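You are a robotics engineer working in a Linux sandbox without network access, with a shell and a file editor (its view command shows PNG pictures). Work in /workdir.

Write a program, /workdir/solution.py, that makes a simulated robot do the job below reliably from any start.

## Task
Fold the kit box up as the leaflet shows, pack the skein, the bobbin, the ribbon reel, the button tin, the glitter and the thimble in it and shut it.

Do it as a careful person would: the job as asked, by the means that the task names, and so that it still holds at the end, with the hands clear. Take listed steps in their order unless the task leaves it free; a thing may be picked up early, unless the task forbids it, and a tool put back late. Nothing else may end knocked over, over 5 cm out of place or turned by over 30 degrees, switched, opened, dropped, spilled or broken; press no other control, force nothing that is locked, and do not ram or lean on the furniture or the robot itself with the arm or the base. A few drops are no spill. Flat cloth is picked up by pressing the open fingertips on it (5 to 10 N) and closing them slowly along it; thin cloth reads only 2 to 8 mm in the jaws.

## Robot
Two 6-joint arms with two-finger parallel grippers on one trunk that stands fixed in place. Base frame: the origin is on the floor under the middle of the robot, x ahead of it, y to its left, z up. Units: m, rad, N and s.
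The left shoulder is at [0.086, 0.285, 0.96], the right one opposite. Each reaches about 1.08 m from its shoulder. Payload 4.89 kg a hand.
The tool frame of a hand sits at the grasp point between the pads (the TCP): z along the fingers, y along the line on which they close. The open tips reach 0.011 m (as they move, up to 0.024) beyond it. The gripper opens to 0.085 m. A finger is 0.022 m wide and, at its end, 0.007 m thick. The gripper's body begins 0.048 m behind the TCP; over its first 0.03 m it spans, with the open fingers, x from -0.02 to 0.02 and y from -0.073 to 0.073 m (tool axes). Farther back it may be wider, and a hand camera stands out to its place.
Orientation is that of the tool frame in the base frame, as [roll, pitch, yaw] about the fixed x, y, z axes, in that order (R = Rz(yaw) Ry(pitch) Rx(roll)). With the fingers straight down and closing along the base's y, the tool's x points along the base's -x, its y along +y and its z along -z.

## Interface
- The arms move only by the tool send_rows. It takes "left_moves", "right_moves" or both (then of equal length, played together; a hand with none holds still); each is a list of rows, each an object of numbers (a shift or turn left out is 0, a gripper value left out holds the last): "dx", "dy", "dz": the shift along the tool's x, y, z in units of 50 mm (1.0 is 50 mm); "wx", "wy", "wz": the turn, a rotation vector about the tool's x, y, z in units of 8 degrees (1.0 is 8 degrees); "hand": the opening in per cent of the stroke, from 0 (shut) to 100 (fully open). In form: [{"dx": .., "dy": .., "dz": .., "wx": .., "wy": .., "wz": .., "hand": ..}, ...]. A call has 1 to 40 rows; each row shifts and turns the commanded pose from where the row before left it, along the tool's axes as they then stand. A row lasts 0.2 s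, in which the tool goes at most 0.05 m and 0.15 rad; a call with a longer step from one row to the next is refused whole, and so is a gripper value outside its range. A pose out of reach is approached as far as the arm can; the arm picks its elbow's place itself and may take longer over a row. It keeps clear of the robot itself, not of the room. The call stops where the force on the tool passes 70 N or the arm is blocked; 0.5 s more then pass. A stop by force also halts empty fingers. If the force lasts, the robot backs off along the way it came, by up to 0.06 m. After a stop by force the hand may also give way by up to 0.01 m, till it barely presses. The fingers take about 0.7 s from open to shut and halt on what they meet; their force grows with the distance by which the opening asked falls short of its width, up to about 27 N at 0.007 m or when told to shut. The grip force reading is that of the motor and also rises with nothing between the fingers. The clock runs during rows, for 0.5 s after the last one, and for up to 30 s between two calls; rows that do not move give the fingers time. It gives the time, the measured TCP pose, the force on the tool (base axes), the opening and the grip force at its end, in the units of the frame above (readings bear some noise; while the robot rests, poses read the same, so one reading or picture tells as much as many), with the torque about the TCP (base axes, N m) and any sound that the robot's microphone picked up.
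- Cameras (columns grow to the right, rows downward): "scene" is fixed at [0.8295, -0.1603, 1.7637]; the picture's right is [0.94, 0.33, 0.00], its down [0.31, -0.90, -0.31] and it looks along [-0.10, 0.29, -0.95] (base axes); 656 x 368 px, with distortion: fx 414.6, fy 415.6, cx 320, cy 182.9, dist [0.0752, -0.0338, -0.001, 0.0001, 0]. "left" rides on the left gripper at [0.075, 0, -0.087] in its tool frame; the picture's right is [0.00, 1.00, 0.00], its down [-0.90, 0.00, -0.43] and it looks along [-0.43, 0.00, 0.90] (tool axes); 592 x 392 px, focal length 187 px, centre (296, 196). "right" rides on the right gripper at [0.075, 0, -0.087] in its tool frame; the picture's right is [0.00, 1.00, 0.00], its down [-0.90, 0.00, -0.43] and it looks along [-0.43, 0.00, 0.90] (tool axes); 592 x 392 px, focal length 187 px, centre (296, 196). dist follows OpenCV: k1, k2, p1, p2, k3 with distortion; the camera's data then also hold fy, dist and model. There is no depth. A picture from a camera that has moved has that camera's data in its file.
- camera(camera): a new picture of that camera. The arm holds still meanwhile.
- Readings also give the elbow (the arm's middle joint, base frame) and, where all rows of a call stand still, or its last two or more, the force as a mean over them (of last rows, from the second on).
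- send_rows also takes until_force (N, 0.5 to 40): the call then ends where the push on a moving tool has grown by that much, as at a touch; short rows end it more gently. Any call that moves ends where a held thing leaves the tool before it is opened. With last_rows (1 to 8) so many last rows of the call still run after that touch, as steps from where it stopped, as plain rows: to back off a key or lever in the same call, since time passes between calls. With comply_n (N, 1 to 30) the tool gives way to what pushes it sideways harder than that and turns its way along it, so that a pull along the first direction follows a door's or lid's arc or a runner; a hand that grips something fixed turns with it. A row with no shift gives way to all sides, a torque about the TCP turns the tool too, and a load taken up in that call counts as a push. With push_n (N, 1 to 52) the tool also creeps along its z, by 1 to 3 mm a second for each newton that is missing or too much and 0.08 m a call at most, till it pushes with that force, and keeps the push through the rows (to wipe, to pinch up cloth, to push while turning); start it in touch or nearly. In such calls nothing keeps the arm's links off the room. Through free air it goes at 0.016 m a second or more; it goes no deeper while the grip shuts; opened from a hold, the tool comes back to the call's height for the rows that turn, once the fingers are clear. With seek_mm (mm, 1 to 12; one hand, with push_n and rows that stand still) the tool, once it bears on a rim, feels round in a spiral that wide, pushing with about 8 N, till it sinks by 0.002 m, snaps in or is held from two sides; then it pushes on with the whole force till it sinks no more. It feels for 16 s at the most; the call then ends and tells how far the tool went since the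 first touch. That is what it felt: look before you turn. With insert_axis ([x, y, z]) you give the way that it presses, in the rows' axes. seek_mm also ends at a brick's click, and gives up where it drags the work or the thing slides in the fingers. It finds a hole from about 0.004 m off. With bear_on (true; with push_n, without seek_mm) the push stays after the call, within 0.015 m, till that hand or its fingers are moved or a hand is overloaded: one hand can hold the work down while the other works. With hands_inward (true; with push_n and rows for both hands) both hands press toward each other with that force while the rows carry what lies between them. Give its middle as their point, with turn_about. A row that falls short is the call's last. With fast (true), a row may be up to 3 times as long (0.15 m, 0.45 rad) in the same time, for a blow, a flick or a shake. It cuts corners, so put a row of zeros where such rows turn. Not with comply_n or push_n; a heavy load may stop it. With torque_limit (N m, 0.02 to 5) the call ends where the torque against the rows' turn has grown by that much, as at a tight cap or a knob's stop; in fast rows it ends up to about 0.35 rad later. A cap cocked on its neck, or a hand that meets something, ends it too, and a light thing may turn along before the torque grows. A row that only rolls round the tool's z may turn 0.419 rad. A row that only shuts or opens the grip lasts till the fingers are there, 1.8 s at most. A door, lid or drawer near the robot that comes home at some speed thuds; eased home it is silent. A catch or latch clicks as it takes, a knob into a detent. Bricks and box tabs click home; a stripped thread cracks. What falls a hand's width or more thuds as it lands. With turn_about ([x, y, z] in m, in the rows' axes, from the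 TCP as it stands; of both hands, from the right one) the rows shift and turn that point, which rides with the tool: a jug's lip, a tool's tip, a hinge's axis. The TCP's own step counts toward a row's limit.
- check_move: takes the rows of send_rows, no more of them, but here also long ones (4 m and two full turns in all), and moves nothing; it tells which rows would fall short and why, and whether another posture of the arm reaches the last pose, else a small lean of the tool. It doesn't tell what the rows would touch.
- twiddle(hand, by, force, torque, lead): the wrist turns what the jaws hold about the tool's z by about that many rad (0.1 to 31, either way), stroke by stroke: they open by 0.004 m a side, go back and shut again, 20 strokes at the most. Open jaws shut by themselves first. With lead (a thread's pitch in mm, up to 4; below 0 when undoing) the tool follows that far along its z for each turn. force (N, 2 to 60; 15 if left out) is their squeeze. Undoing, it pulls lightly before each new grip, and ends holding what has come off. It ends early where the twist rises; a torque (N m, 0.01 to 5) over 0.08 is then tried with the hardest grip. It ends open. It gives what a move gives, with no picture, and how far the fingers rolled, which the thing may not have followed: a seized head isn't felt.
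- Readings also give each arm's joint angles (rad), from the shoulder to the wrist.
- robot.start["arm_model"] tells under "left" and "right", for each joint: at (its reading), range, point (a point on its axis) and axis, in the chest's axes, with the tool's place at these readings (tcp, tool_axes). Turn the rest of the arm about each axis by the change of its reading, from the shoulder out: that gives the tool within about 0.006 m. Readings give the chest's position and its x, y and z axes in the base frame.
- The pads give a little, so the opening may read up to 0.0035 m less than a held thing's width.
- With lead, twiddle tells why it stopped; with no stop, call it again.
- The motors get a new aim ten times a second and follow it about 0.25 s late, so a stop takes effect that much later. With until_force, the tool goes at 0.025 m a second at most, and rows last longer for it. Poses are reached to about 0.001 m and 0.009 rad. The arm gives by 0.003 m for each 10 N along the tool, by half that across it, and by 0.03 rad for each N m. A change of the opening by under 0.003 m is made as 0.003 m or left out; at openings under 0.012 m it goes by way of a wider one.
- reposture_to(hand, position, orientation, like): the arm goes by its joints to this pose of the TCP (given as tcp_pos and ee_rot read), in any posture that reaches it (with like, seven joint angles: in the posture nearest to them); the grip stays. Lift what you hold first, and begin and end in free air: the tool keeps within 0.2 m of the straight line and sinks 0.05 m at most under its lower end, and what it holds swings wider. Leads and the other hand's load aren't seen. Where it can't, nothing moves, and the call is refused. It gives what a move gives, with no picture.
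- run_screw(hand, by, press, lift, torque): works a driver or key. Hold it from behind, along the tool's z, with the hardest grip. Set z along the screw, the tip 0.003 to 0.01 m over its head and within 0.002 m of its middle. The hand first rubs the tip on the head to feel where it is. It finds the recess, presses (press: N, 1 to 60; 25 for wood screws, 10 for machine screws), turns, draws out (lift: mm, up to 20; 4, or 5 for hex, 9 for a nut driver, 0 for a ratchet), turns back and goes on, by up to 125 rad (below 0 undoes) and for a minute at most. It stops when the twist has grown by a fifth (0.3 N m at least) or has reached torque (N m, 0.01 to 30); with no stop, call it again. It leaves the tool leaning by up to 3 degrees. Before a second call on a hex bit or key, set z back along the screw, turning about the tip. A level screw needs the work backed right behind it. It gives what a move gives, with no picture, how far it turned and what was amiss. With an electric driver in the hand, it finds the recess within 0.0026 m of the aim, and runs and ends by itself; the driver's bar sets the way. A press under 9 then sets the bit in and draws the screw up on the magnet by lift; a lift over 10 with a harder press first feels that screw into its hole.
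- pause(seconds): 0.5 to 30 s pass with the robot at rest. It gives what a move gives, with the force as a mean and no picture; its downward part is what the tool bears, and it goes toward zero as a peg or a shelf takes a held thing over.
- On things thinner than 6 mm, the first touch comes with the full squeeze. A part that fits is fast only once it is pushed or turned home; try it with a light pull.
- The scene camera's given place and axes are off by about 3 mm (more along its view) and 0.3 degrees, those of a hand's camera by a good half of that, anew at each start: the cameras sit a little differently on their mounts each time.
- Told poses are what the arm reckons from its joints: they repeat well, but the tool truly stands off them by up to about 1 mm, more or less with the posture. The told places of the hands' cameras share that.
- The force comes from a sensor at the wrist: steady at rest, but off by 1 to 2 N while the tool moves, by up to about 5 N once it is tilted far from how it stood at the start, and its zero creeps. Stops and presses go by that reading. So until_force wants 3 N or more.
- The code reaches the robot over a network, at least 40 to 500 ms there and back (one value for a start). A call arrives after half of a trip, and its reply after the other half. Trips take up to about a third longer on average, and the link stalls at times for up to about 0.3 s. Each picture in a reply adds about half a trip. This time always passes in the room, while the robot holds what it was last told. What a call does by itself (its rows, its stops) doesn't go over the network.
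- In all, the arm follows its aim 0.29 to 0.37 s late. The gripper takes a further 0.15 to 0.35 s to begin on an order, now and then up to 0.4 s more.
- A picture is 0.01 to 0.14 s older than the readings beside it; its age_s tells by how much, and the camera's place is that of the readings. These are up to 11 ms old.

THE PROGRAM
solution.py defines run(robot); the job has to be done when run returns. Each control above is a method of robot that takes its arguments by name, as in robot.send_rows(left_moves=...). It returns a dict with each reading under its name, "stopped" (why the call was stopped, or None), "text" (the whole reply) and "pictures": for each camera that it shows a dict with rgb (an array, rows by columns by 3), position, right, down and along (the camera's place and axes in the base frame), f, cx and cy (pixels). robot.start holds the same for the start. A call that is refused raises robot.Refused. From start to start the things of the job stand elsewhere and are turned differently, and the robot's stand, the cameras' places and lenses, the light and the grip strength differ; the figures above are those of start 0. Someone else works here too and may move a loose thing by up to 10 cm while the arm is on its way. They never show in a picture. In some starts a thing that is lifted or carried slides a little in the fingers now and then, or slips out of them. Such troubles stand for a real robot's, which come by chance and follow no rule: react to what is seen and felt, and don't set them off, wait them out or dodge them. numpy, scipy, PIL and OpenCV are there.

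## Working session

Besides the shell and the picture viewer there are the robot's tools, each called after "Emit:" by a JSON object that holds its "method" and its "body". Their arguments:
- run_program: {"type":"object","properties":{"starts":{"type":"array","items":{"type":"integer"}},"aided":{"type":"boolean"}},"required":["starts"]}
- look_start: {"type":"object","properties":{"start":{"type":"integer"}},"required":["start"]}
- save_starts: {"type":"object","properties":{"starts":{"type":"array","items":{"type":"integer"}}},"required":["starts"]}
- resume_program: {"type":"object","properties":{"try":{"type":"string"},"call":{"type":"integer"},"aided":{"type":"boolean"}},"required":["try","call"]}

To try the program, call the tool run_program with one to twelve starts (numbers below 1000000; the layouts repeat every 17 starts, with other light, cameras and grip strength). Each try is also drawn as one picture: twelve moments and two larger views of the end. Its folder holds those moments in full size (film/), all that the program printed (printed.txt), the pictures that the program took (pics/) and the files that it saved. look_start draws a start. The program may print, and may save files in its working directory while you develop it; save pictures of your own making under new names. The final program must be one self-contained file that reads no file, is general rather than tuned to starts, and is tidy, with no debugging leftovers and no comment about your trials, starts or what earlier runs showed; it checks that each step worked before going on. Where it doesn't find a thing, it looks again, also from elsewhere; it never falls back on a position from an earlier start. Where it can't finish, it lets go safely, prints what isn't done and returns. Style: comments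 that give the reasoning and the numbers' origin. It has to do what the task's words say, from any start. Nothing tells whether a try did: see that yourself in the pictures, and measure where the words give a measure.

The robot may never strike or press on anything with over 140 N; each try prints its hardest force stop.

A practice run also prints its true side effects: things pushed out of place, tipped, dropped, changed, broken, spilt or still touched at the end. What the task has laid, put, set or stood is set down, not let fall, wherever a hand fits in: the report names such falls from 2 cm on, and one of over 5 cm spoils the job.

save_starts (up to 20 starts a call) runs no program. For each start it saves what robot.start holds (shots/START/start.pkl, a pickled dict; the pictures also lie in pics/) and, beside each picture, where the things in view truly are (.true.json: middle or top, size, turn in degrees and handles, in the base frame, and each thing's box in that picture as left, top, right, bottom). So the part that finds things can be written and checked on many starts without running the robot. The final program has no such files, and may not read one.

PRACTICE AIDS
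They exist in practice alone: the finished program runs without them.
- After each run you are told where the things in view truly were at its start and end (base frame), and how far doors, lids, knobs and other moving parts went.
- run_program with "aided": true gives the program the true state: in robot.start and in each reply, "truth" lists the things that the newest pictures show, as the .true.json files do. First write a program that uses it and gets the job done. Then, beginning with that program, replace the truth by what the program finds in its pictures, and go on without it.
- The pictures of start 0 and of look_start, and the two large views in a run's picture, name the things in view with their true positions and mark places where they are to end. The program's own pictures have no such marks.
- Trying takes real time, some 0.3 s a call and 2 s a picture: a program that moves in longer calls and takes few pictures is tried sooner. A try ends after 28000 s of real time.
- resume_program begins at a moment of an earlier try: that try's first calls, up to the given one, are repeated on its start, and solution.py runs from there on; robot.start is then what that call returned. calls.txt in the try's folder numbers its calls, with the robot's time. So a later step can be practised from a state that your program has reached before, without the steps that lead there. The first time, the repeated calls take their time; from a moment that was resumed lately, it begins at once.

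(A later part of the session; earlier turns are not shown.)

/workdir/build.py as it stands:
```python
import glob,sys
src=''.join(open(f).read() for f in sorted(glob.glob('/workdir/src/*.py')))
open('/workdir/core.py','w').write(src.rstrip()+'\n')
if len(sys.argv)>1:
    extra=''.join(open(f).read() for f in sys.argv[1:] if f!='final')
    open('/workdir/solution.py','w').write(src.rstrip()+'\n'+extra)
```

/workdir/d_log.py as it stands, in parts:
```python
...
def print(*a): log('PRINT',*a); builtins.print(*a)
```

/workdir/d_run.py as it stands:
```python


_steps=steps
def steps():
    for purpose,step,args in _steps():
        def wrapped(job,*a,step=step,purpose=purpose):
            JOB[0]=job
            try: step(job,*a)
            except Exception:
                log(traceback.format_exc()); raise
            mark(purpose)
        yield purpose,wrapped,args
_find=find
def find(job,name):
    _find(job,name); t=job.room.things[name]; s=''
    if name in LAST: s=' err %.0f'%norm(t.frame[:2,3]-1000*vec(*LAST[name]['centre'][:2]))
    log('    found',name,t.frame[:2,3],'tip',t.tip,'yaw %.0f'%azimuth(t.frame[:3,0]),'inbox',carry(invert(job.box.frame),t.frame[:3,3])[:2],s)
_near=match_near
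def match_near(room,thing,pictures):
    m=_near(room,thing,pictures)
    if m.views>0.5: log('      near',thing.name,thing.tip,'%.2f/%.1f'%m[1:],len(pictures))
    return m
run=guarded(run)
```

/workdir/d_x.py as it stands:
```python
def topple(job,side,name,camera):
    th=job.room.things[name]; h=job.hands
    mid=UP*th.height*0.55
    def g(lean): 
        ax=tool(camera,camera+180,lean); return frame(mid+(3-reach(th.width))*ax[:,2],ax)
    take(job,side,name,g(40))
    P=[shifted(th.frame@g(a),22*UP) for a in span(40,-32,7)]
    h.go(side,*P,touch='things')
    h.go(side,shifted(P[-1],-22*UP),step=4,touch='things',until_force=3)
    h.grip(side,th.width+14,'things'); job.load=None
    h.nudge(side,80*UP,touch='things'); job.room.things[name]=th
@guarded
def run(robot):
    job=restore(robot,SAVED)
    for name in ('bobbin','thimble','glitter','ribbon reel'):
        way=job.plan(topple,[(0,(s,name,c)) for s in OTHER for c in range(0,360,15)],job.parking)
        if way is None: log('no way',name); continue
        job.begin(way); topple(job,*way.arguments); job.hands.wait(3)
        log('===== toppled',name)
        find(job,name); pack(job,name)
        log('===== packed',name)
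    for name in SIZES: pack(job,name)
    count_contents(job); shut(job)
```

```bash
cd /workdir && export OMP_NUM_THREADS=1 OPENBLAS_NUM_THREADS=1 && python emb.py "fold the back wall" 071_start48 071_start49 && python build.py d_log.py d_state.py d_x.py && cat src/m_job.py src/i_look.py
```

```text
[('071_start48', 268), ('071_start49', 259)]
# ---------------------------------------------------------------------------------------------
# The job
# ---------------------------------------------------------------------------------------------

def retreat(job, height=125):
    """Let go of the card, and draw both hands back along their fingers, which takes them apart."""
    hands = job.hands
    for side in sorted(OTHER, key=lambda side: -hands.pose[side][2, 3]):
        try:
            if 1.5 < hands.width(side) < 12:
                hands.grip(side, 30)
            rise = job.room.top + height - carry(hands.pose[side], TIP)[2]
            back = -hands.pose[side][:3, 2]
            if rise > 0:
                first = shifted(hands.pose[side], min(rise, 70) * back / max(back[2], 0.7))
                hands.go(side, first, shifted(first, max(rise - 70, 0) * UP), step=15)
        except Trouble as trouble:
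            print(f'Could not lift the {side} hand: {trouble}')


def prepare(job, plan, *wanted):
    """Plan a step and bring the hands to its start; again if anything proves to be elsewhere.  The
    step is about the `wanted` thing, or else about the box."""
    def places():
        return [job.box.frame, *(job.room.things[name].frame for name in SIZES)]

    for _ in range(5):
        way, planned = plan(), places()
        if way is None:
            raise NoWay('the arms have no way to do it')
        job.begin(way)
        pictures = [job.picture(side) for side in (way.arguments[:1] if wanted else OTHER)]
        if not wanted:
            look(job, pictures=pictures)
        check_things(job, pictures, wanted)
        far, angles = np.transpose(list(map(apart, planned, places())))
        if far.max() < 6 and angles[0] < 2 and angles.max() < 7:
            way.stand.follow(job.box.frame @ invert(planned[0]))
            job.begin(way)
            return way
    raise Trouble('things do not stay put')


def play(job, way):
    """Do a planned fold, with the other hand pinning the box."""
    hands, stand, pinning = job.hands, way.stand, OTHER[way.arguments[0]]
    hands.go(pinning, shifted(stand.pose, 6 * UP))
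    # Leaning fingers give as much again as the arm does.
    hands.nudge(pinning, -(6 + 1.25 * stand.force / hands.STIFFNESS) * UP, step=9)
    hands.press(pinning, -UP, stand.force, 8)
    way.script(job, *way.arguments)
    hands.go(pinning, shifted(stand.pose, 4 * UP), stand.above, step=20)
    if way.sequel:
        way.sequel(job, *way.arguments)


def fold(job, name):
    """Make a fold and see that it has taken; if not, again, harder and further."""
    plan, angles, least = FOLDS[name]
    for job.failures in range(5):
        try:
            if plan(job, name) is None:
                make_room(job, [name])
            play(job, prepare(job, lambda: plan(job, name)))
            job.box.angle.update(angles)
        except Trouble as trouble:
            print(f'The {name} gave trouble: {trouble}')
            retreat(job)
        look(job, list(least))
        short = max(angle - job.box.angle[panel] for panel, angle in least.items())
        if short <= 0:
            job.failures = 0
            if name == 'front wall':
                job.box.angle.update(angles)    # it stands only when locked, and all is square then
            return
        print(f'The {name} is {short:.0f} degrees short')
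    raise Trouble(f'the {name} could not be folded')


def make_room(job, names):
    """Slide the box to where these folds can be done, unless they can be done where it is."""
    way = best_move(job, names)
    if way is not None:
        goal = way.arguments[1]
        way = prepare(job, lambda: plan_drag(job, goal))
        drag(job, *way.arguments)
        look(job)


def recover(job):
    """After trouble with a thing: unless the hand still carries it, open and raise the hand."""
    if job.load is None:
        return
    hands, (side, thing, grasp) = job.hands, job.load
    hands.wait(1)
    under = hands.pose[side] @ invert(grasp)
    if hands.holds(side) and under[2, 3] > job.room.top + 8:
        return
    hands.grip(side, max(hands.opening[side], thing.width + 8))
    job.load = None
    job.room.things[thing.name] = thing.moved(level(vec(*under[:2, 3], job.room.top),
                                                    azimuth(under[:3, 0])))
    hands.nudge(side, max(job.room.top + 75 - carry(hands.pose[side], TIP)[2], 1) * UP, step=15)


def pack(job, name):
    """Put a thing in the box, unless it is there, and see that it lies there."""
    for _ in range(10):
        if job.load is None and is_packed(job, job.room.things[name]):
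            return
        try:
            if job.load is None:
                take(job, *prepare(job, lambda: plan_pack(job, name), name).arguments[:3])
            # The box is loose too: it is looked at before the way to it, and from right over it.
            if not glance(job):
                look(job)
            way, planned = plan_pack(job, name), job.box.frame
            job.begin(way)
            side, goal = way.arguments
            bring(job, goal)
            glance(job, [side])
            if max(apart(planned, job.box.frame)) > 8:
                raise Trouble('the box has been moved')
            put(job, goal)
        except Trouble as trouble:
            print(f'The {name} gave trouble: {trouble}')
            recover(job)
        if job.load is None:
            find(job, name)
    # Against a wall no finger fits beside it, but it is in the box all the same.
    if job.load or not is_packed(job, job.room.things[name], 20):
        raise Trouble(f'the {name} could not be packed')


def count_contents(job):
    """See all six in the box at once, and pack again what is not."""
    for _ in range(3):
        pictures = job.views(job.box.origin, 250)
        look(job, pictures=pictures)
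        check_things(job, pictures, SIZES)
        strays = [name for name in SIZES if not is_packed(job, job.room.things[name], 20)]
        if not strays:
            return
        for name in strays:
            pack(job, name)
    raise Trouble('things do not stay in the box')


def shut(job):
    """Shut the lid, and see that it stays shut."""
    for _ in range(4):
        try:
            make_room(job, ['lid'])
            play(job, prepare(job, lambda: plan_shut(job, 'lid')))
        except Trouble as trouble:
            print(f'The lid gave trouble: {trouble}')
        retreat(job, 250)       # over a lid that springs up again
        look_at_lid(job)
        gap = 180 - job.box.angle['back wall'] - job.box.angle['lid']
        if gap < 6 and job.box.angle['back wall'] > 80:
            return
        print(f'The lid stands {gap:.0f} degrees open')
        if gap > 60:
            count_contents(job)
            for name in SIZES:
                pack(job, name)     # something may be in its way
    raise Trouble('the lid could not be shut')


def let_go(job):
    """Set down what a hand holds, on a free place or else right there, and lift the hands."""
    try:
        way = job.load and plan_deliver(job, places_on_table)
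        if way:
            job.begin(way)
            deliver(job, *way.arguments)
        elif job.load:
            side, thing, grasp = job.load
            height = (job.hands.pose[side] @ invert(grasp))[2, 3] - job.room.top
            job.hands.nudge(side, -height * UP, step=5, until_force=4)
            job.hands.grip(side, thing.width + 8)
    except Trouble as trouble:
        print(f'Could not set it down: {trouble}')
    retreat(job, 200)


def steps():
    """The job in order: what each step is for, and its function and arguments."""
    yield 'find the blank and the six things', lambda job: find_all(job, survey(job)), ()
    # The blank can be slid only by a side that stands, and has to be done with before the lid.
    first, *walls = STAGES[0][0]
    for names in ([first], walls, STAGES[1][0]):
        if names != [first]:
            yield f'make room for the {names[0]}', make_room, [names]
        for name in names:
            yield f'fold the {name}', fold, [name]
    for name in SIZES:
        yield f'pack the {name}', pack, [name]
    yield 'count the contents', count_contents, ()
    yield 'shut the lid', shut, ()


def run(robot):
    job, to_do = Job(robot), list(steps())
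    try:
        while to_do:
            _, step, arguments = to_do[0]
            step(job, *arguments)
            del to_do[0]
        print('The box is folded, packed and shut.')
    except Exception as trouble:    # whatever it is, the hands have to end clear
        print(f'Stopped: {trouble}.')
        print('Not done: ' + ', '.join(purpose for purpose, *_ in to_do) + '.')
        let_go(job)
# ---------------------------------------------------------------------------------------------
# Looking
# ---------------------------------------------------------------------------------------------

def survey(job):
    """Find the blank, the table and the leaflet, and learn how the cameras sit on their mounts."""
    hands, room = job.hands, job.room
    pictures = job.pictures_in(hands.reply)
    hands.move({side: [shifted(pose, UP * max(5, room.top + 330 - pose[2, 3]))]
                for side, pose in hands.pose.items()}, step=45)
    box = search_box(Box((0, 0, room.top), 0), pictures, range(-180, 180, 4), vec(600, 100), 560)
    room.box = box = fit_box(box, pictures, dict(x=20, y=20, z=20, yaw=5), mounts=MOUNT_DOUBT)[0]
    room.table = find_table(pictures, box)      # for now, as its near edge may be hidden
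    for camera in (0, 90, -90, 180):
        room.leaflet = find_leaflet(pictures, box)
        if room.leaflet is not None:
            break
        pictures += job.view(carry(box.frame, (0, 100, 0)), 430, cameras=[box.yaw + camera])
    else:
        raise Trouble('the leaflet was not found, so the arms cannot keep clear of it')
    # Two pictures with the camera on opposite sides tell its mount's error from the blank's place.
    for side, camera in ((LEFT, -90), (LEFT, 90), (RIGHT, 90), (RIGHT, -90)):
        pictures += job.view(carry(box.frame, (-30, 0, 0)), 260, [side],
                             box.yaw + camera + vec(0, -25, 25))
    pictures += job.view(carry(box.frame, (-330, 0, 0)), 300,
                         cameras=box.yaw + vec(60, 90, 120, -60, -90, -120))
    room.box = fit_box(box, pictures, dict(x=5, y=5, z=5, yaw=1), mounts=MOUNT_DOUBT)[0]
    room.top = job.box.origin[2] = feel_top(job)
    for mount in job.mounts.values():
        mount[:] = 0
    room.box = fit_box(job.box, pictures, dict(x=5, y=5, yaw=1), mounts=MOUNT_DOUBT)[0]
    borne, expected = edge_tally(job.box, pictures, PANELS)
    if borne < 0.5 * expected:
        raise Trouble('the flat blank was not found')
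    room.table, room.leaflet[2, 3] = find_table(pictures, job.box), room.top
    return pictures


def feel_top(job):
    """The table's height, from a touch on the blank."""
    def touch(job, side, camera):
        job.hands.travel({side: (job.box.pose(vec(-30, 0, 90), tool(camera)), 0)})
        job.hands.nudge(side, -82 * UP, step=20, touch='card')
        job.hands.press(side, -UP, 10, 18)

    way = job.plan(touch, [(0, (side, camera)) for side in OTHER for camera in range(0, 360, 90)],
                   job.parking)
    if way is None:
        raise NoWay('the blank is out of reach')
    job.begin(way)
    touch(job, *way.arguments)
    side = way.arguments[0]
    height = carry(job.hands.measured(side), TIP)[2] - CARD
    job.hands.nudge(side, 90 * UP)
    return height


def look(job, changed=(), pictures=None):
    """Find the box anew, and the angles of the `changed` panels: first from where the hands are,
    then from right above with the camera on one side after the other."""
    pictures = pictures or [job.picture(side) for side in OTHER]
    target = np.mean([job.box.corners()[name].mean(0) for name in ('floor', *changed)], axis=0)
    for attempt in range(5):
        box, error = relocate(job.box, pictures, changed)
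        if error < 1:
            job.place_box(box)
            return
        if attempt == 1:
            pictures.append(job.picture('scene'))
        cameras = job.box.yaw + 135 * attempt + vec(-45, 0, 45) if attempt else range(0, 360, 45)
        pictures += job.view(target, 260 + 30 * attempt, cameras=cameras)
    # A panel that shows too little of itself is put where it fits best, if all else fits.
    box, error = locate(box, pictures)
    if error >= 1:
        raise Trouble('the box was not seen well enough')
    job.place_box(box)


def look_at_lid(job):
    """Find how the lid stands: roughly, so that the hands can keep clear of it, and then from both
    sides and from behind, where a gap under it shows."""
    pictures = [job.picture(camera) for camera in job.mounts]
    job.place_box(swing_lid(job.box, pictures))
    for camera in (90, -90, 180):
        pictures += job.view(job.box.origin + WALL * UP, 270,
                             cameras=job.box.yaw + camera + vec(0, -25, 25))
    job.place_box(swing_lid(job.box, pictures))
    look(job, pictures=pictures)


def glance(job, cameras=OTHER):
    """Correct the box's place from where the hands are, if it is seen well from there.  Returns
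    whether it is now known; for that, a poor view will do if it shows the box unmoved."""
    if not job.hands.live:
        return True
    box, error = relocate(job.box, [job.picture(camera) for camera in cameras])
    if error < 1:
        job.place_box(box)
    return error < 3 and max(apart(box.frame, job.box.frame)) < 3


def find(job, name):
    """Find a thing anew: from above its place, with the camera on several sides, and at last from
    all over the table.  In good views it has a likeness of 0.5 to 0.9, while other things, edges
    and shadows seldom get to 0.4."""
    room, pictures, last = job.room, [], job.room.things[name]
    spots = grid(room.table, span(120, 780, 220), span(110, 550, 220)).reshape(-1, 3)
    spots = [last.middle()] * 3 + sorted(spots, key=lambda spot: norm(spot - last.middle()))
    for attempt, spot in enumerate(spots):
        cameras = 135 * attempt + vec(-45, 0, 45) if attempt else range(0, 360, 45)
        pictures = pictures[-2:] + job.view(spot, 260, cameras=cameras)
        match = match_near(room, last, pictures)
        if match.likeness < 0.5:
            # It may have been moved by 100, or have slipped from the fingers and tipped over.
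            # What looks like it elsewhere has to do so in two more views, unlike a shadow.
            other = match_far(room, name, pictures, spot, 150)
            if other.likeness > max(match.likeness, 0.3):
                pictures = job.views(other.thing.middle(), 240)
                match = match_far(room, name, pictures, other.thing.middle(), 50)
                match = match._replace(likeness=match.likeness * min(match.views / 1.5, 1))
        if match.likeness > 0.42:
            room.things[name] = match.thing
            return
    raise Trouble(f'the {name} was not found')


def find_all(job, pictures):
    """Find the six things.  The blank takes up the near half of the table, and has been seen."""
    room = job.room
    for spot in grid(room.table, (560, 780), (110, 300)).reshape(-1, 3):
        pictures += job.view(spot, 300)
    middle = carry(room.table, (*TABLE_SIZE / 2, 0))
    for name in SIZES:
        match = match_far(room, name, pictures, middle, 550, tips=[0])
        room.things[name] = match.thing
        if match.likeness < 0.5:
            find(job, name)


def check_things(job, pictures, wanted=()):
    """See that the `wanted` things are where they are taken to be.  Find them anew if not, and so
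    any other thing whose place these pictures show to be bare."""
    for name, thing in list(job.room.things.items()):
        match = match_near(job.room, thing, pictures)
        if name not in wanted:
            gone = match.views > 0.9 and match.likeness < 0.15
        elif match.likeness > 0.5:
            gone, job.room.things[name] = False, match.thing
        else:
            # A thing loses its gloss in the hand's shadow, so in its place a faint likeness does.
            gone = match.likeness < 0.25 or apart(match.thing.frame, thing.frame)[0] > 4
        if gone:
            find(job, name)
```

Emit:
{"method": "resume_program", "body": {"try": "071_start48", "call": 268, "aided": true}}

```text
start 48: the program ran to its end; ended at 943 s after 219 calls; force stops 0; side effects: none; picture: runs/073_start48/film.png
truly, at the start (base frame, m): kit box middle [0.65, 0.323, 0.741], turned 85.0 degrees; skein middle [0.996, 0.185, 0.756], turned 154.0 degrees; kit box inside top [0.649, 0.323, 0.743], turned 85.0 degrees; bobbin middle [0.906, 0.214, 0.753], turned 67.0 degrees; ribbon reel middle [0.813, 0.187, 0.749], turned -46.0 degrees; button tin middle [0.955, 0.419, 0.75], turned 135.0 degrees; glitter middle [0.963, 0.277, 0.752], turned -27.0 degrees; thimble middle [0.877, 0.165, 0.751], turned 134.0 degrees; kit box back wall middle [0.538, 0.332, 0.741], turned to -0.0 degrees (shut 90.0, open 0.0); kit box lid middle [0.432, 0.34, 0.741], turned to 0.0 degrees (shut 90.0, open 0.0); kit box right back ear middle [0.548, 0.449, 0.741], turned to 0.0 degrees (shut 90.0, open 0.0); kit box right lid wing middle [0.437, 0.447, 0.741], turned to 0.0 degrees (shut 90.0, open 0.0); kit box left back ear middle [0.53, 0.215, 0.741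], turned to 0.0 degrees (shut 90.0, open 0.0); kit box left lid wing middle [0.42, 0.234, 0.741], turned to 0.0 degrees (shut 90.0, open 0.0); kit box right side middle [0.659, 0.44, 0.741], turned to 0.0 degrees (shut 90.0, open 0.0); kit box lid flap middle [0.33, 0.349, 0.741], turned to 0.0 degrees (shut 90.0, open 0.0)
truly, at the end (base frame, m): kit box middle [0.526, 0.303, 0.741], turned 141.0 degrees; kit box inside top [0.525, 0.302, 0.743], turned 141.0 degrees; kit box wall top middle [0.579, 0.368, 0.792], turned to 91.9 degrees (shut 90.0, open 0.0); kit box lid middle [0.522, 0.297, 0.793], turned to 92.3 degrees (shut 90.0, open 0.0); kit box inner wall middle [0.577, 0.365, 0.767], turned to 87.2 degrees (shut 90.0, open 0.0); kit box front wall middle [0.581, 0.37, 0.767], turned to 89.4 degrees (shut 90.0, open 0.0); kit box right lid wing middle [0.457, 0.355, 0.773], turned to 90.6 degrees (shut 90.0, open 0.0); kit box right side middle [0.455, 0.361, 0.767], turned to 89.4 degrees (shut 90.0, open 0.0); kit box left lid wing middle [0.592, 0.245, 0.773], turned to 88.6 degrees (shut 90.0, open 0.0); kit box left side middle [0.598, 0.245, 0.767], turned to 90.0 degrees (shut 90.0, open 0.0); kit box back wall middle [0.471, 0.235, 0.767], turned to 87.6 degrees (shut 90.0, open 0.0); leaflet middle [0.613, 0.632, 0.873], turned -11.0 degrees
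truly, parts that move: kit box back wall turns from 90 (shut) to 0 (open) degrees: -0 at the start, -0 to 90.5 on the way, 87.6 at the end; kit box lid turns from 90 (shut) to 0 (open) degrees: 0 at the start, -0.6 to 92.4 on the way, 92.3 at the end; kit box right back ear turns from 90 (shut) to 0 (open) degrees: 0 at the start, 0 to 91.5 on the way, 90.5 at the end; kit box right lid wing turns from 90 (shut) to 0 (open) degrees: 0 at the start, 0 to 90.7 on the way, 90.6 at the end; kit box left back ear turns from 90 (shut) to 0 (open) degrees: 0 at the start, 0 to 92.4 on the way, 90.6 at the end; kit box left lid wing turns from 90 (shut) to 0 (open) degrees: 0 at the start, 0 to 88.6 on the way, 88.6 at the end; kit box right side turns from 90 (shut) to 0 (open) degrees: 0 at the start, 0 to 90.1 on the way, 89.4 at the end; kit box lid flap turns from 90 (shut) to 0 (open) degrees: 0 at the start, 0 to 107.3 on the way, 87.4 at the end
```

```bash
cd /workdir && grep "PRINT\|=====\|no way" runs/073_start48/log.txt; cat runs/073_start48/printed.txt | tail
```

```text
===== toppled bobbin
===== packed bobbin
===== toppled thimble
===== packed thimble
no way glitter
no way ribbon reel
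```

View /workdir/runs/073_start48/film.png

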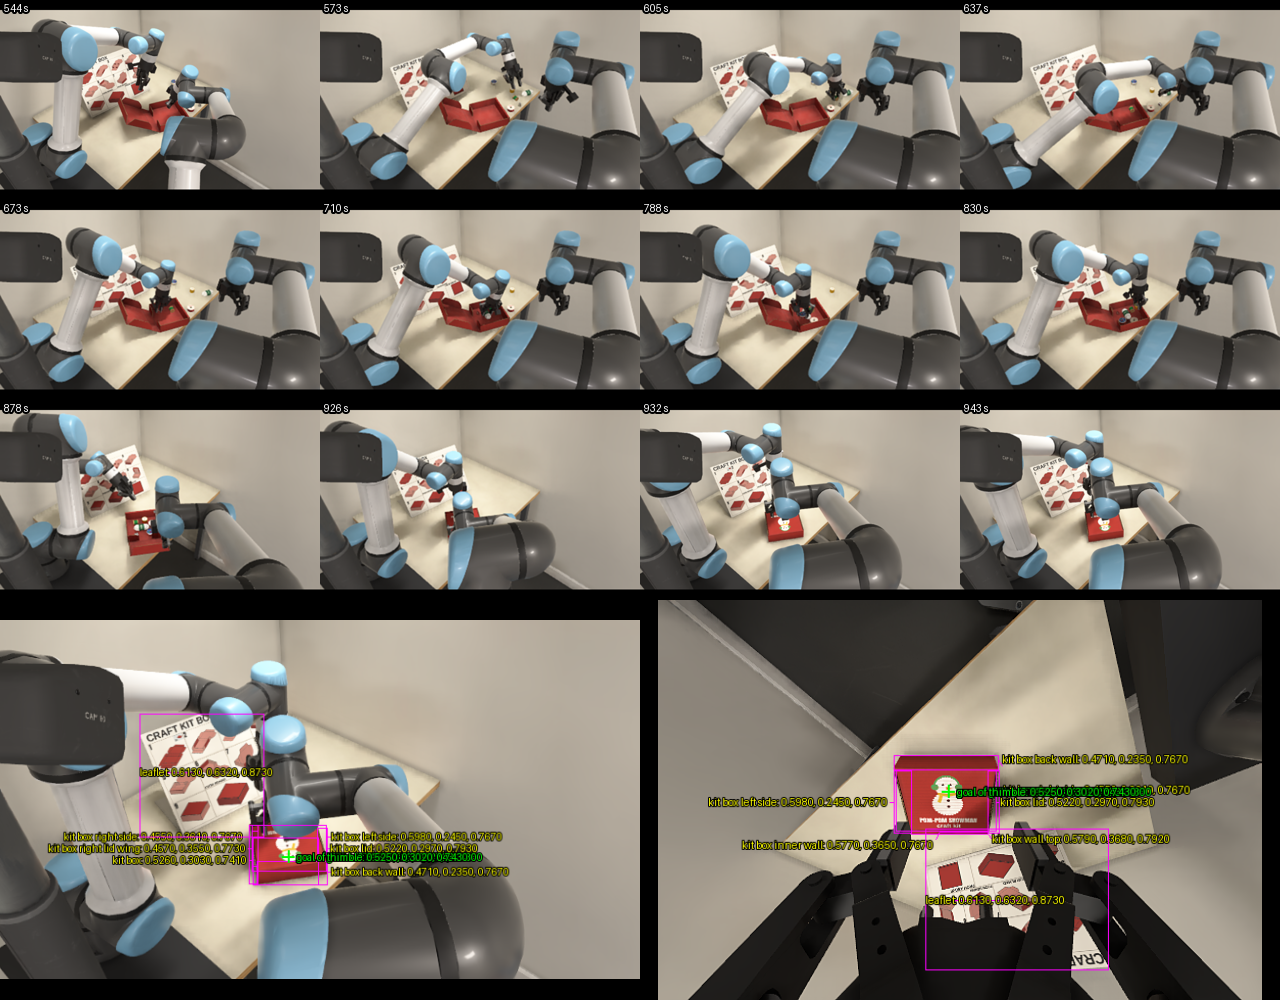

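```bash
cd /workdir && python build.py d_log.py d_run.py && cat d_log.py && python -c "
for s in range(51,75): print(s, s%17, end='; ')"
```

```text
# ---- development harness (not part of the final program) ----
import pickle,traceback,base64,builtins,time
np.set_printoptions(suppress=True,precision=1,linewidth=200)
REC=[]; NCALL=[0]; JOB=[None]; STATES={}; TRUTH={}
def log(*a):
    with open('log.txt','a') as f: builtins.print(*a,file=f)
_call=RealHands.call
def _logged(self,control,**kw):
    r=_call(self,control,**kw); NCALL[0]+=1
    if control=='camera':
        tt=r.get('truth') or []; tt=tt.get('things',tt) if isinstance(tt,dict) else tt
        TRUTH.clear(); TRUTH.update({t['name']:t for t in tt})
        REC.append(dict({k:v for k,v in {**self.reply,**r}.items() if k not in('arm_model','pictures')},n=NCALL[0],box=box_state(self.room.box),mounts=copy.deepcopy(JOB[0].mounts),
            pictures={c:{k:v for k,v in s.items() if k!='rgb'} for c,s in r['pictures'].items()}))
        log(NCALL[0],'  pic',kw['camera'],true_line(self.room.box))
    else:
        ex=[l[:170] for l in r['text'].split('\n') if l and not l.startswith(('left','right','chest','time_s')) and 'as much as was asked' not in l and 'stops so far' not in l]
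        out=[]
        for s in OTHER:
            if s+'_moves' in kw or norm(self.force(s))>3:
                p=carry(self.measured(s),TIP); f=self.force(s); b=self.room.box
                if b is not None: p=carry(invert(b.frame),p); f=f@b.frame[:3,:3]
                out.append(f"{s[0].upper() if s+'_moves' in kw else s[0]}{p.round(1)} F{f.round(0)} w{self.width(s):.1f}"+(f" g{r[s+'_grip_force']:.0f}" if self.width(s)>1.5 and r[s+'_grip_force']>1 else ''))
        log(NCALL[0],'t%.0f'%r['time_s'],' '.join(out),('STOP '+str(r['stopped'])[:75]) if r['stopped'] else '',ex or '')
    return r
RealHands.call=_logged
def box_state(b): return None if b is None else (b.origin.copy(),b.yaw,dict(b.angle))
TNAME={'right side':'left side','left side':'right side','right front ear':'left front ear','left front ear':'right front ear','right back ear':'left back ear','left back ear':'right back ear','right wing':'left lid wing','left wing':'right lid wing','flap':'lid flap'}
def short(n): return ''.join(w[0] for w in n.split()) if ' ' in n else n
def true_line(b):
    if not TRUTH or b is None: return ''
    out=[]
    if 'kit box' in TRUTH:
        t=TRUTH['kit box']; out.append(f"true@{carry(invert(b.frame),1000*vec(*t['centre']))[:2]} {wrap(t['yaw']-90-b.yaw):.1f} tilt{t['tilt']}")
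    for n in PANELS:
        t=TRUTH.get('kit box '+TNAME.get(n,n))
        if t and 'now' in t and abs(t['now'])>1: out.append(f"{short(n)}={t['now']:.0f}")
    for n in SIZES:
        t=TRUTH.get(n)
        if t and (n not in LAST or norm(vec(*t['centre'])-LAST[n]['centre'])>0.004 or t['tilt']!=LAST[n]['tilt']):
            LAST[n]=t; log('    TRUE',n,1000*vec(*t['centre']),'inbox',carry(invert(b.frame),1000*vec(*t['centre'])),'yaw',t['yaw'],'tilt',t['tilt'])
    return ' '.join(out)
LAST={}
def mark(name):
    j=JOB[0]; log('=====',name,'call',NCALL[0])
    st={k:v for k,v in j.__dict__.items() if k not in('hands','room','load')}
    room=dict(j.room.__dict__); room['box']=box_state(j.room.box); room['things']={n:dict(t.__dict__) for n,t in j.room.things.items()}
    STATES[name]=dict(n=NCALL[0],job=copy.deepcopy(st),room=copy.deepcopy(room),pose=dict(j.hands.pose),opening=dict(j.hands.opening),zero=dict(j.hands.zero))
    pickle.dump(STATES,open('states.pkl','wb')); pickle.dump(REC,open('rec.pkl','wb'))
def restore(robot,sts):
    extra='left_tcp_pos' not in robot.start
    class R:
        Refused=robot.Refused
        start=robot.pause(seconds=0.5) if extra else robot.start
        def __getattr__(s,k): return getattr(robot,k)
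    j=Job(R()); st=min(sts,key=lambda st:sum(sum(apart(st['pose'][s],j.hands.pose[s])) for s in OTHER)); JOB[0]=j; j.__dict__.update(st['job']); j.room.__dict__.update(st['room']); NCALL[0]=st['n']+extra
    o,y,a=st['room']['box']; j.room.box=Box(o,y); j.room.box.angle=a
    j.room.things={}
    for n,d in st['room']['things'].items(): t=Thing.__new__(Thing); t.__dict__.update(d); j.room.things[n]=t
    j.hands.pose,j.hands.opening,j.hands.zero=st['pose'],st['opening'],st['zero']
    return j
def guarded(f):
    def run(robot):
        try: f(robot)
        except Exception:
            log(traceback.format_exc()); builtins.print(traceback.format_exc()[-500:])
        pickle.dump(REC,open('rec.pkl','wb'))
    return run

NAMES=list(SIZES)
def est_line(b):
    return f"est@{b.origin.round(1)} {b.yaw:.1f} "+' '.join(f"{short(n)}={a:.0f}" for n,a in b.angle.items() if abs(a)>1)
_locate=locate
def locate(box,pictures,changed=()):
    b,sure=_locate(box,pictures,changed)
    log('    locate',len(pictures),'%.1f'%sure,[f'{x:.0f}/{y}' for x,y in [edge_tally(b,pictures,n) for n in [PANELS,*([n] for n in changed)]]],est_line(b),'|',true_line(b))
    return b,sure
_begin=Job.begin
def begin(self,way):
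    log('    begin %.1f'%way.cost,way.script.__name__,[a if not isinstance(a,np.ndarray) else '' for a in way.arguments],'least %.0f'%way.trial.least,(carry(invert(self.box.frame),carry(way.stand.pose,TIP)).round(),(way.stand.pose[:3,2]@self.box.frame[:3,:3]).round(2).tolist()) if way.stand and way.stand.force else '')
    _begin(self,way)
Job.begin=begin
def true_things(job):
    for n in NAMES:
        if n in TRUTH: job.room.things[n]=Thing(n,level(vec(*1000*vec(*TRUTH[n]['centre'][:2]),job.room.top),TRUTH[n]['yaw'] if n=='skein' else 0))

_follow=RealHands.follow
def follow(self,side,poses,opening):
    n=NCALL[0]; _follow(self,side,poses,opening)
    if NCALL[0]>n:
        m=self.measured(side); b=self.pose[side]
        log('    off',side[0],(m[:3,3]-b[:3,3]).round(1),Rotation.from_matrix(m[:3,:3]@b[:3,:3].T).as_rotvec(degrees=True).round(1))
RealHands.follow=follow
def snap(job,*cams):
    for c in cams or ('scene',): job.picture(c)

def print(*a): log('PRINT',*a); builtins.print(*a)
51 0; 52 1; 53 2; 54 3; 55 4; 56 5; 57 6; 58 7; 59 8; 60 9; 61 10; 62 11; 63 12; 64 13; 65 14; 66 15; 67 16; 68 0; 69 1; 70 2; 71 3; 72 4; 73 5; 74 6; 
```

Emit:
{"method": "run_program", "body": {"starts": [51,52,53,54,55,56,57,58,59,60,61,62], "aided": true}}

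```text
start 51: the program ran to its end; ended at 640 s after 353 calls; force stops 1, the hardest at 70 N; side effects: none; picture: runs/074_start51/film.png
truly, at the start (base frame, m): kit box middle [0.626, 0.232, 0.741], turned 103.0 degrees; skein middle [1.079, 0.239, 0.756], turned -86.0 degrees; kit box inside top [0.625, 0.231, 0.743], turned 103.0 degrees; bobbin middle [0.88, 0.362, 0.753], turned 143.0 degrees; ribbon reel middle [1.035, 0.066, 0.749], turned 67.0 degrees; button tin middle [0.951, 0.15, 0.75], turned -91.0 degrees; glitter middle [0.825, 0.07, 0.752], turned -24.0 degrees; thimble middle [1.004, 0.141, 0.751], turned 42.0 degrees; kit box right back ear middle [0.491, 0.32, 0.741], turned to 0.0 degrees (shut 90.0, open 0.0); kit box right side middle [0.6, 0.346, 0.741], turned to 0.0 degrees (shut 90.0, open 0.0); leaflet middle [0.735, 0.503, 0.873], turned 2.0 degrees; kit box back wall middle [0.517, 0.206, 0.741], turned to -0.0 degrees (shut 90.0, open 0.0); kit box right lid wing middle [0.385, 0.285, 0.741], turned to 0.0 degrees (shut 90.0, open 0.0); kit box left back ear middle [0.544, 0.092, 0.741], turned to 0.0 degrees (shut 90.0, open 0.0); kit box left side middle [0.653, 0.117, 0.741], turned to 0.0 degrees (shut 90.0, open 0.0); kit box right front ear middle [0.709, 0.371, 0.741], turned to -0.0 degrees (shut 90.0, open 0.0)
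truly, at the end (base frame, m): kit box middle [0.609, 0.099, 0.741], turned 87.0 degrees; skein middle [1.114, 0.302, 0.756], turned -90.0 degrees; kit box inside top [0.607, 0.099, 0.743], turned 87.0 degrees; bobbin middle [0.88, 0.362, 0.753], turned 143.0 degrees; ribbon reel middle [1.035, 0.066, 0.749], turned 67.0 degrees; button tin middle [0.951, 0.15, 0.75], turned -91.0 degrees; glitter middle [0.825, 0.07, 0.752], turned -24.0 degrees; thimble middle [1.004, 0.141, 0.751], turned 42.0 degrees; kit box left lid wing middle [0.415, 0.023, 0.833], turned to 90.3 degrees (shut 90.0, open 0.0); kit box lid flap middle [0.349, 0.114, 0.88], turned to 70.3 degrees (shut 90.0, open 0.0); kit box lid middle [0.412, 0.11, 0.814], turned to -0.4 degrees (shut 90.0, open 0.0); kit box left back ear middle [0.523, 0.041, 0.767], turned to 91.4 degrees (shut 90.0, open 0.0); kit box right lid wing middle [0.425, 0.196, 0.833], turned to 92.2 degrees (shut 90.0, open 0.0); kit box back wall middle [0.501, 0.105, 0.756], turned to 33.6 degrees (shut 90.0, open 0.0); kit box left side middle [0.604, 0.007, 0.767], turned to 90.1 degrees (shut 90.0, open 0.0); kit box right back ear middle [0.53, 0.166, 0.767], turned to 91.5 degrees (shut 90.0, open 0.0)
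truly, parts that move: kit box right back ear turns from 90 (shut) to 0 (open) degrees: 0 at the start, -74.1 to 161.2 on the way, 91.5 at the end; kit box right side turns from 90 (shut) to 0 (open) degrees: 0 at the start, 0 to 159.6 on the way, 90.2 at the end; kit box back wall turns from 90 (shut) to 0 (open) degrees: -0 at the start, -0.1 to 33.7 on the way, 33.6 at the end; kit box right lid wing turns from 90 (shut) to 0 (open) degrees: 0 at the start, 0 to 159 on the way, 92.2 at the end; kit box left back ear turns from 90 (shut) to 0 (open) degrees: 0 at the start, -73 to 160.1 on the way, 91.4 at the end; kit box left side turns from 90 (shut) to 0 (open) degrees: 0 at the start, 0 to 159.2 on the way, 90.1 at the end; kit box right front ear turns from 90 (shut) to 0 (open) degrees: -0 at the start, -74.1 to 160.9 on the way, 89.6 at the end; kit box lid turns from 90 (shut) to 0 (open) degrees: 0 at the start, -0.4 to 4.6 on the way, -0.4 at the end
The front wall gave trouble: stopped in row 8 (right hand): the force on the tool passed its limit at 70 N (the readings are from after the stop)
The front wall is 26 degrees short
The skein gave trouble: the left jaws hold nothing
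The skein gave trouble: the arms have no way to do it
The skein gave trouble: the arms have no way to do it
The skein gave trouble: the arms have no way to do it
The skein gave trouble: the arms have no way to do it
The skein gave trouble: the arms have no way to do it
The skein gave trouble: the arms have no way to do it
The skein gave trouble: the arms have no way to do it
The skein gave trouble: the arms have no way to do it
The skein gave trouble: the arms have no way to do it
Stopped: the skein could not be packed.
Not done: pack the skein, pack the bobbin, pack the ribbon reel, pack the button tin, pack the glitter, pack the thimble, count the contents, shut the lid.

start 52: the program ran to its end; ended at 773 s after 387 calls; force stops 0; side effects: none; picture: runs/074_start52/film.png
truly, at the start (base frame, m): kit box middle [0.568, 0.359, 0.741], turned 87.0 degrees; skein middle [0.978, 0.419, 0.756], turned -134.0 degrees; kit box inside top [0.566, 0.359, 0.743], turned 87.0 degrees; bobbin middle [1.035, 0.232, 0.753], turned 42.0 degrees; ribbon reel middle [0.863, 0.223, 0.749], turned 67.0 degrees; button tin middle [0.846, 0.441, 0.75], turned -95.0 degrees; glitter middle [0.883, 0.357, 0.752], turned 25.0 degrees; thimble middle [0.827, 0.341, 0.751], turned -145.0 degrees; kit box right back ear middle [0.463, 0.482, 0.741], turned to 0.0 degrees (shut 90.0, open 0.0); kit box right lid wing middle [0.352, 0.479, 0.741], turned to 0.0 degrees (shut 90.0, open 0.0); kit box lid middle [0.349, 0.372, 0.741], turned to 0.0 degrees (shut 90.0, open 0.0); kit box back wall middle [0.456, 0.365, 0.741], turned to -0.0 degrees (shut 90.0, open 0.0); kit box left side middle [0.56, 0.242, 0.741], turned to 0.0 degrees (shut 90.0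, open 0.0); kit box left front ear middle [0.673, 0.235, 0.741], turned to -0.0 degrees (shut 90.0, open 0.0); kit box right side middle [0.575, 0.476, 0.741], turned to 0.0 degrees (shut 90.0, open 0.0); kit box lid flap middle [0.246, 0.378, 0.741], turned to 0.0 degrees (shut 90.0, open 0.0)
truly, at the end (base frame, m): kit box middle [0.59, 0.225, 0.741], turned 88.0 degrees; skein middle [0.587, 0.255, 0.759], turned 89.0 degrees; kit box inside top [0.588, 0.225, 0.743], turned 88.0 degrees; bobbin middle [0.635, 0.264, 0.756], turned 44.0 degrees; ribbon reel middle [0.582, 0.173, 0.752], turned 67.0 degrees; button tin middle [0.642, 0.155, 0.764], turned -84.0 degrees; glitter middle [0.883, 0.357, 0.752], turned 25.0 degrees; thimble middle [0.827, 0.341, 0.751], turned -145.0 degrees; kit box left lid wing middle [0.398, 0.143, 0.834], turned to 88.7 degrees (shut 90.0, open 0.0); kit box right lid wing middle [0.404, 0.317, 0.834], turned to 91.6 degrees (shut 90.0, open 0.0); kit box lid flap middle [0.33, 0.233, 0.88], turned to 71.3 degrees (shut 90.0, open 0.0); kit box left side middle [0.587, 0.133, 0.767], turned to 90.0 degrees (shut 90.0, open 0.0); kit box left back ear middle [0.506, 0.164, 0.767], turned to 92.6 degrees (shut 90.0, open 0.0); kit box lid middle [0.393, 0.231, 0.815], turned to -1.7 degrees (shut 90.0, open 0.0); leaflet middle [0.673, 0.726, 0.873], turned 2.0 degrees
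truly, parts that move: kit box right back ear turns from 90 (shut) to 0 (open) degrees: 0 at the start, -76.5 to 160.1 on the way, 91.4 at the end; kit box right lid wing turns from 90 (shut) to 0 (open) degrees: 0 at the start, 0 to 157.9 on the way, 91.6 at the end; kit box lid turns from 90 (shut) to 0 (open) degrees: 0 at the start, -3 to 0.2 on the way, -1.7 at the end; kit box back wall turns from 90 (shut) to 0 (open) degrees: -0 at the start, -0.2 to 87.7 on the way, 34.9 at the end; kit box left side turns from 90 (shut) to 0 (open) degrees: 0 at the start, 0 to 159 on the way, 90 at the end; kit box left front ear turns from 90 (shut) to 0 (open) degrees: -0 at the start, -72.3 to 160 on the way, 89.6 at the end; kit box right side turns from 90 (shut) to 0 (open) degrees: 0 at the start, 0 to 160.3 on the way, 90 at the end; kit box lid flap turns from 90 (shut) to 0 (open) degrees: 0 at the start, 0 to 124.6 on the way, 71.3 at the end
The button tin gave trouble: stopped in row 21 (left hand): the held thing left the tool
Stopped: the button tin was not found.
Not done: pack the button tin, pack the glitter, pack the thimble, count the contents, shut the lid.

start 53: the program ran to its end; ended at 930 s after 426 calls; force stops 0; side effects: none; picture: runs/074_start53/film.png
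truly, at the start (base frame, m): kit box middle [0.621, 0.357, 0.741], turned 99.0 degrees; skein middle [0.895, 0.447, 0.756], turned 60.0 degrees; kit box inside top [0.62, 0.356, 0.743], turned 99.0 degrees; bobbin middle [0.984, 0.354, 0.753], turned -179.0 degrees; ribbon reel middle [1.022, 0.235, 0.749], turned 56.0 degrees; button tin middle [0.899, 0.319, 0.75], turned 69.0 degrees; glitter middle [0.912, 0.226, 0.752], turned -30.0 degrees; thimble middle [0.857, 0.192, 0.751], turned -17.0 degrees; leaflet middle [0.616, 0.684, 0.873], turned 1.0 degrees; kit box right back ear middle [0.492, 0.455, 0.741], turned to 0.0 degrees (shut 90.0, open 0.0); kit box right side middle [0.603, 0.472, 0.741], turned to 0.0 degrees (shut 90.0, open 0.0); kit box right lid wing middle [0.385, 0.427, 0.741], turned to 0.0 degrees (shut 90.0, open 0.0); kit box back wall middle [0.51, 0.339, 0.741], turned to -0.0 degrees (shut 90.0, open 0.0); kit box right front ear middle [0.714, 0.49, 0.741], turned to -0.0 degrees (shut 90.0, open 0.0); kit box lid middle [0.405, 0.322, 0.741], turned to 0.0 degrees (shut 90.0, open 0.0); kit box front wall middle [0.732, 0.374, 0.741], turned to -0.0 degrees (shut 90.0, open 0.0)
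truly, at the end (base frame, m): kit box inside top [0.494, 0.299, 0.743], turned 131.0 degrees; kit box wall top middle [0.558, 0.355, 0.792], turned to 91.5 degrees (shut 90.0, open 0.0); kit box lid middle [0.49, 0.296, 0.792], turned to 92.9 degrees (shut 90.0, open 0.0); kit box inner wall middle [0.555, 0.353, 0.767], turned to 87.7 degrees (shut 90.0, open 0.0); kit box front wall middle [0.561, 0.357, 0.767], turned to 89.4 degrees (shut 90.0, open 0.0); kit box right lid wing middle [0.435, 0.363, 0.772], turned to 91.2 degrees (shut 90.0, open 0.0); kit box right side middle [0.435, 0.369, 0.767], turned to 89.4 degrees (shut 90.0, open 0.0); kit box left lid wing middle [0.55, 0.232, 0.772], turned to 90.0 degrees (shut 90.0, open 0.0); kit box left side middle [0.556, 0.231, 0.767], turned to 90.0 degrees (shut 90.0, open 0.0); kit box back wall middle [0.429, 0.242, 0.767], turned to 87.7 degrees (shut 90.0, open 0.0); leaflet middle [0.616, 0.684, 0.873], turned 1.0 degrees
truly, parts that move: kit box right back ear turns from 90 (shut) to 0 (open) degrees: 0 at the start, -75 to 160.2 on the way, 90.8 at the end; kit box right side turns from 90 (shut) to 0 (open) degrees: 0 at the start, 0 to 159.9 on the way, 89.4 at the end; kit box right lid wing turns from 90 (shut) to 0 (open) degrees: 0 at the start, 0 to 156.6 on the way, 91.2 at the end; kit box back wall turns from 90 (shut) to 0 (open) degrees: -0 at the start, -0.2 to 90.5 on the way, 87.7 at the end; kit box right front ear turns from 90 (shut) to 0 (open) degrees: -0 at the start, -75.1 to 160.3 on the way, 89.6 at the end; kit box lid turns from 90 (shut) to 0 (open) degrees: 0 at the start, -0.4 to 92.9 on the way, 92.9 at the end; kit box front wall turns from 90 (shut) to 0 (open) degrees: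 -0 at the start, -0.1 to 90.6 on the way, 89.4 at the end; kit box wall top turns from 90 (shut) to 0 (open) degrees: -0 at the start, -0 to 97 on the way, 91.5 at the end
The box is folded, packed and shut.

start 54: the program ran to its end; ended at 936 s after 426 calls; force stops 0; side effects: none; picture: runs/074_start54/film.png
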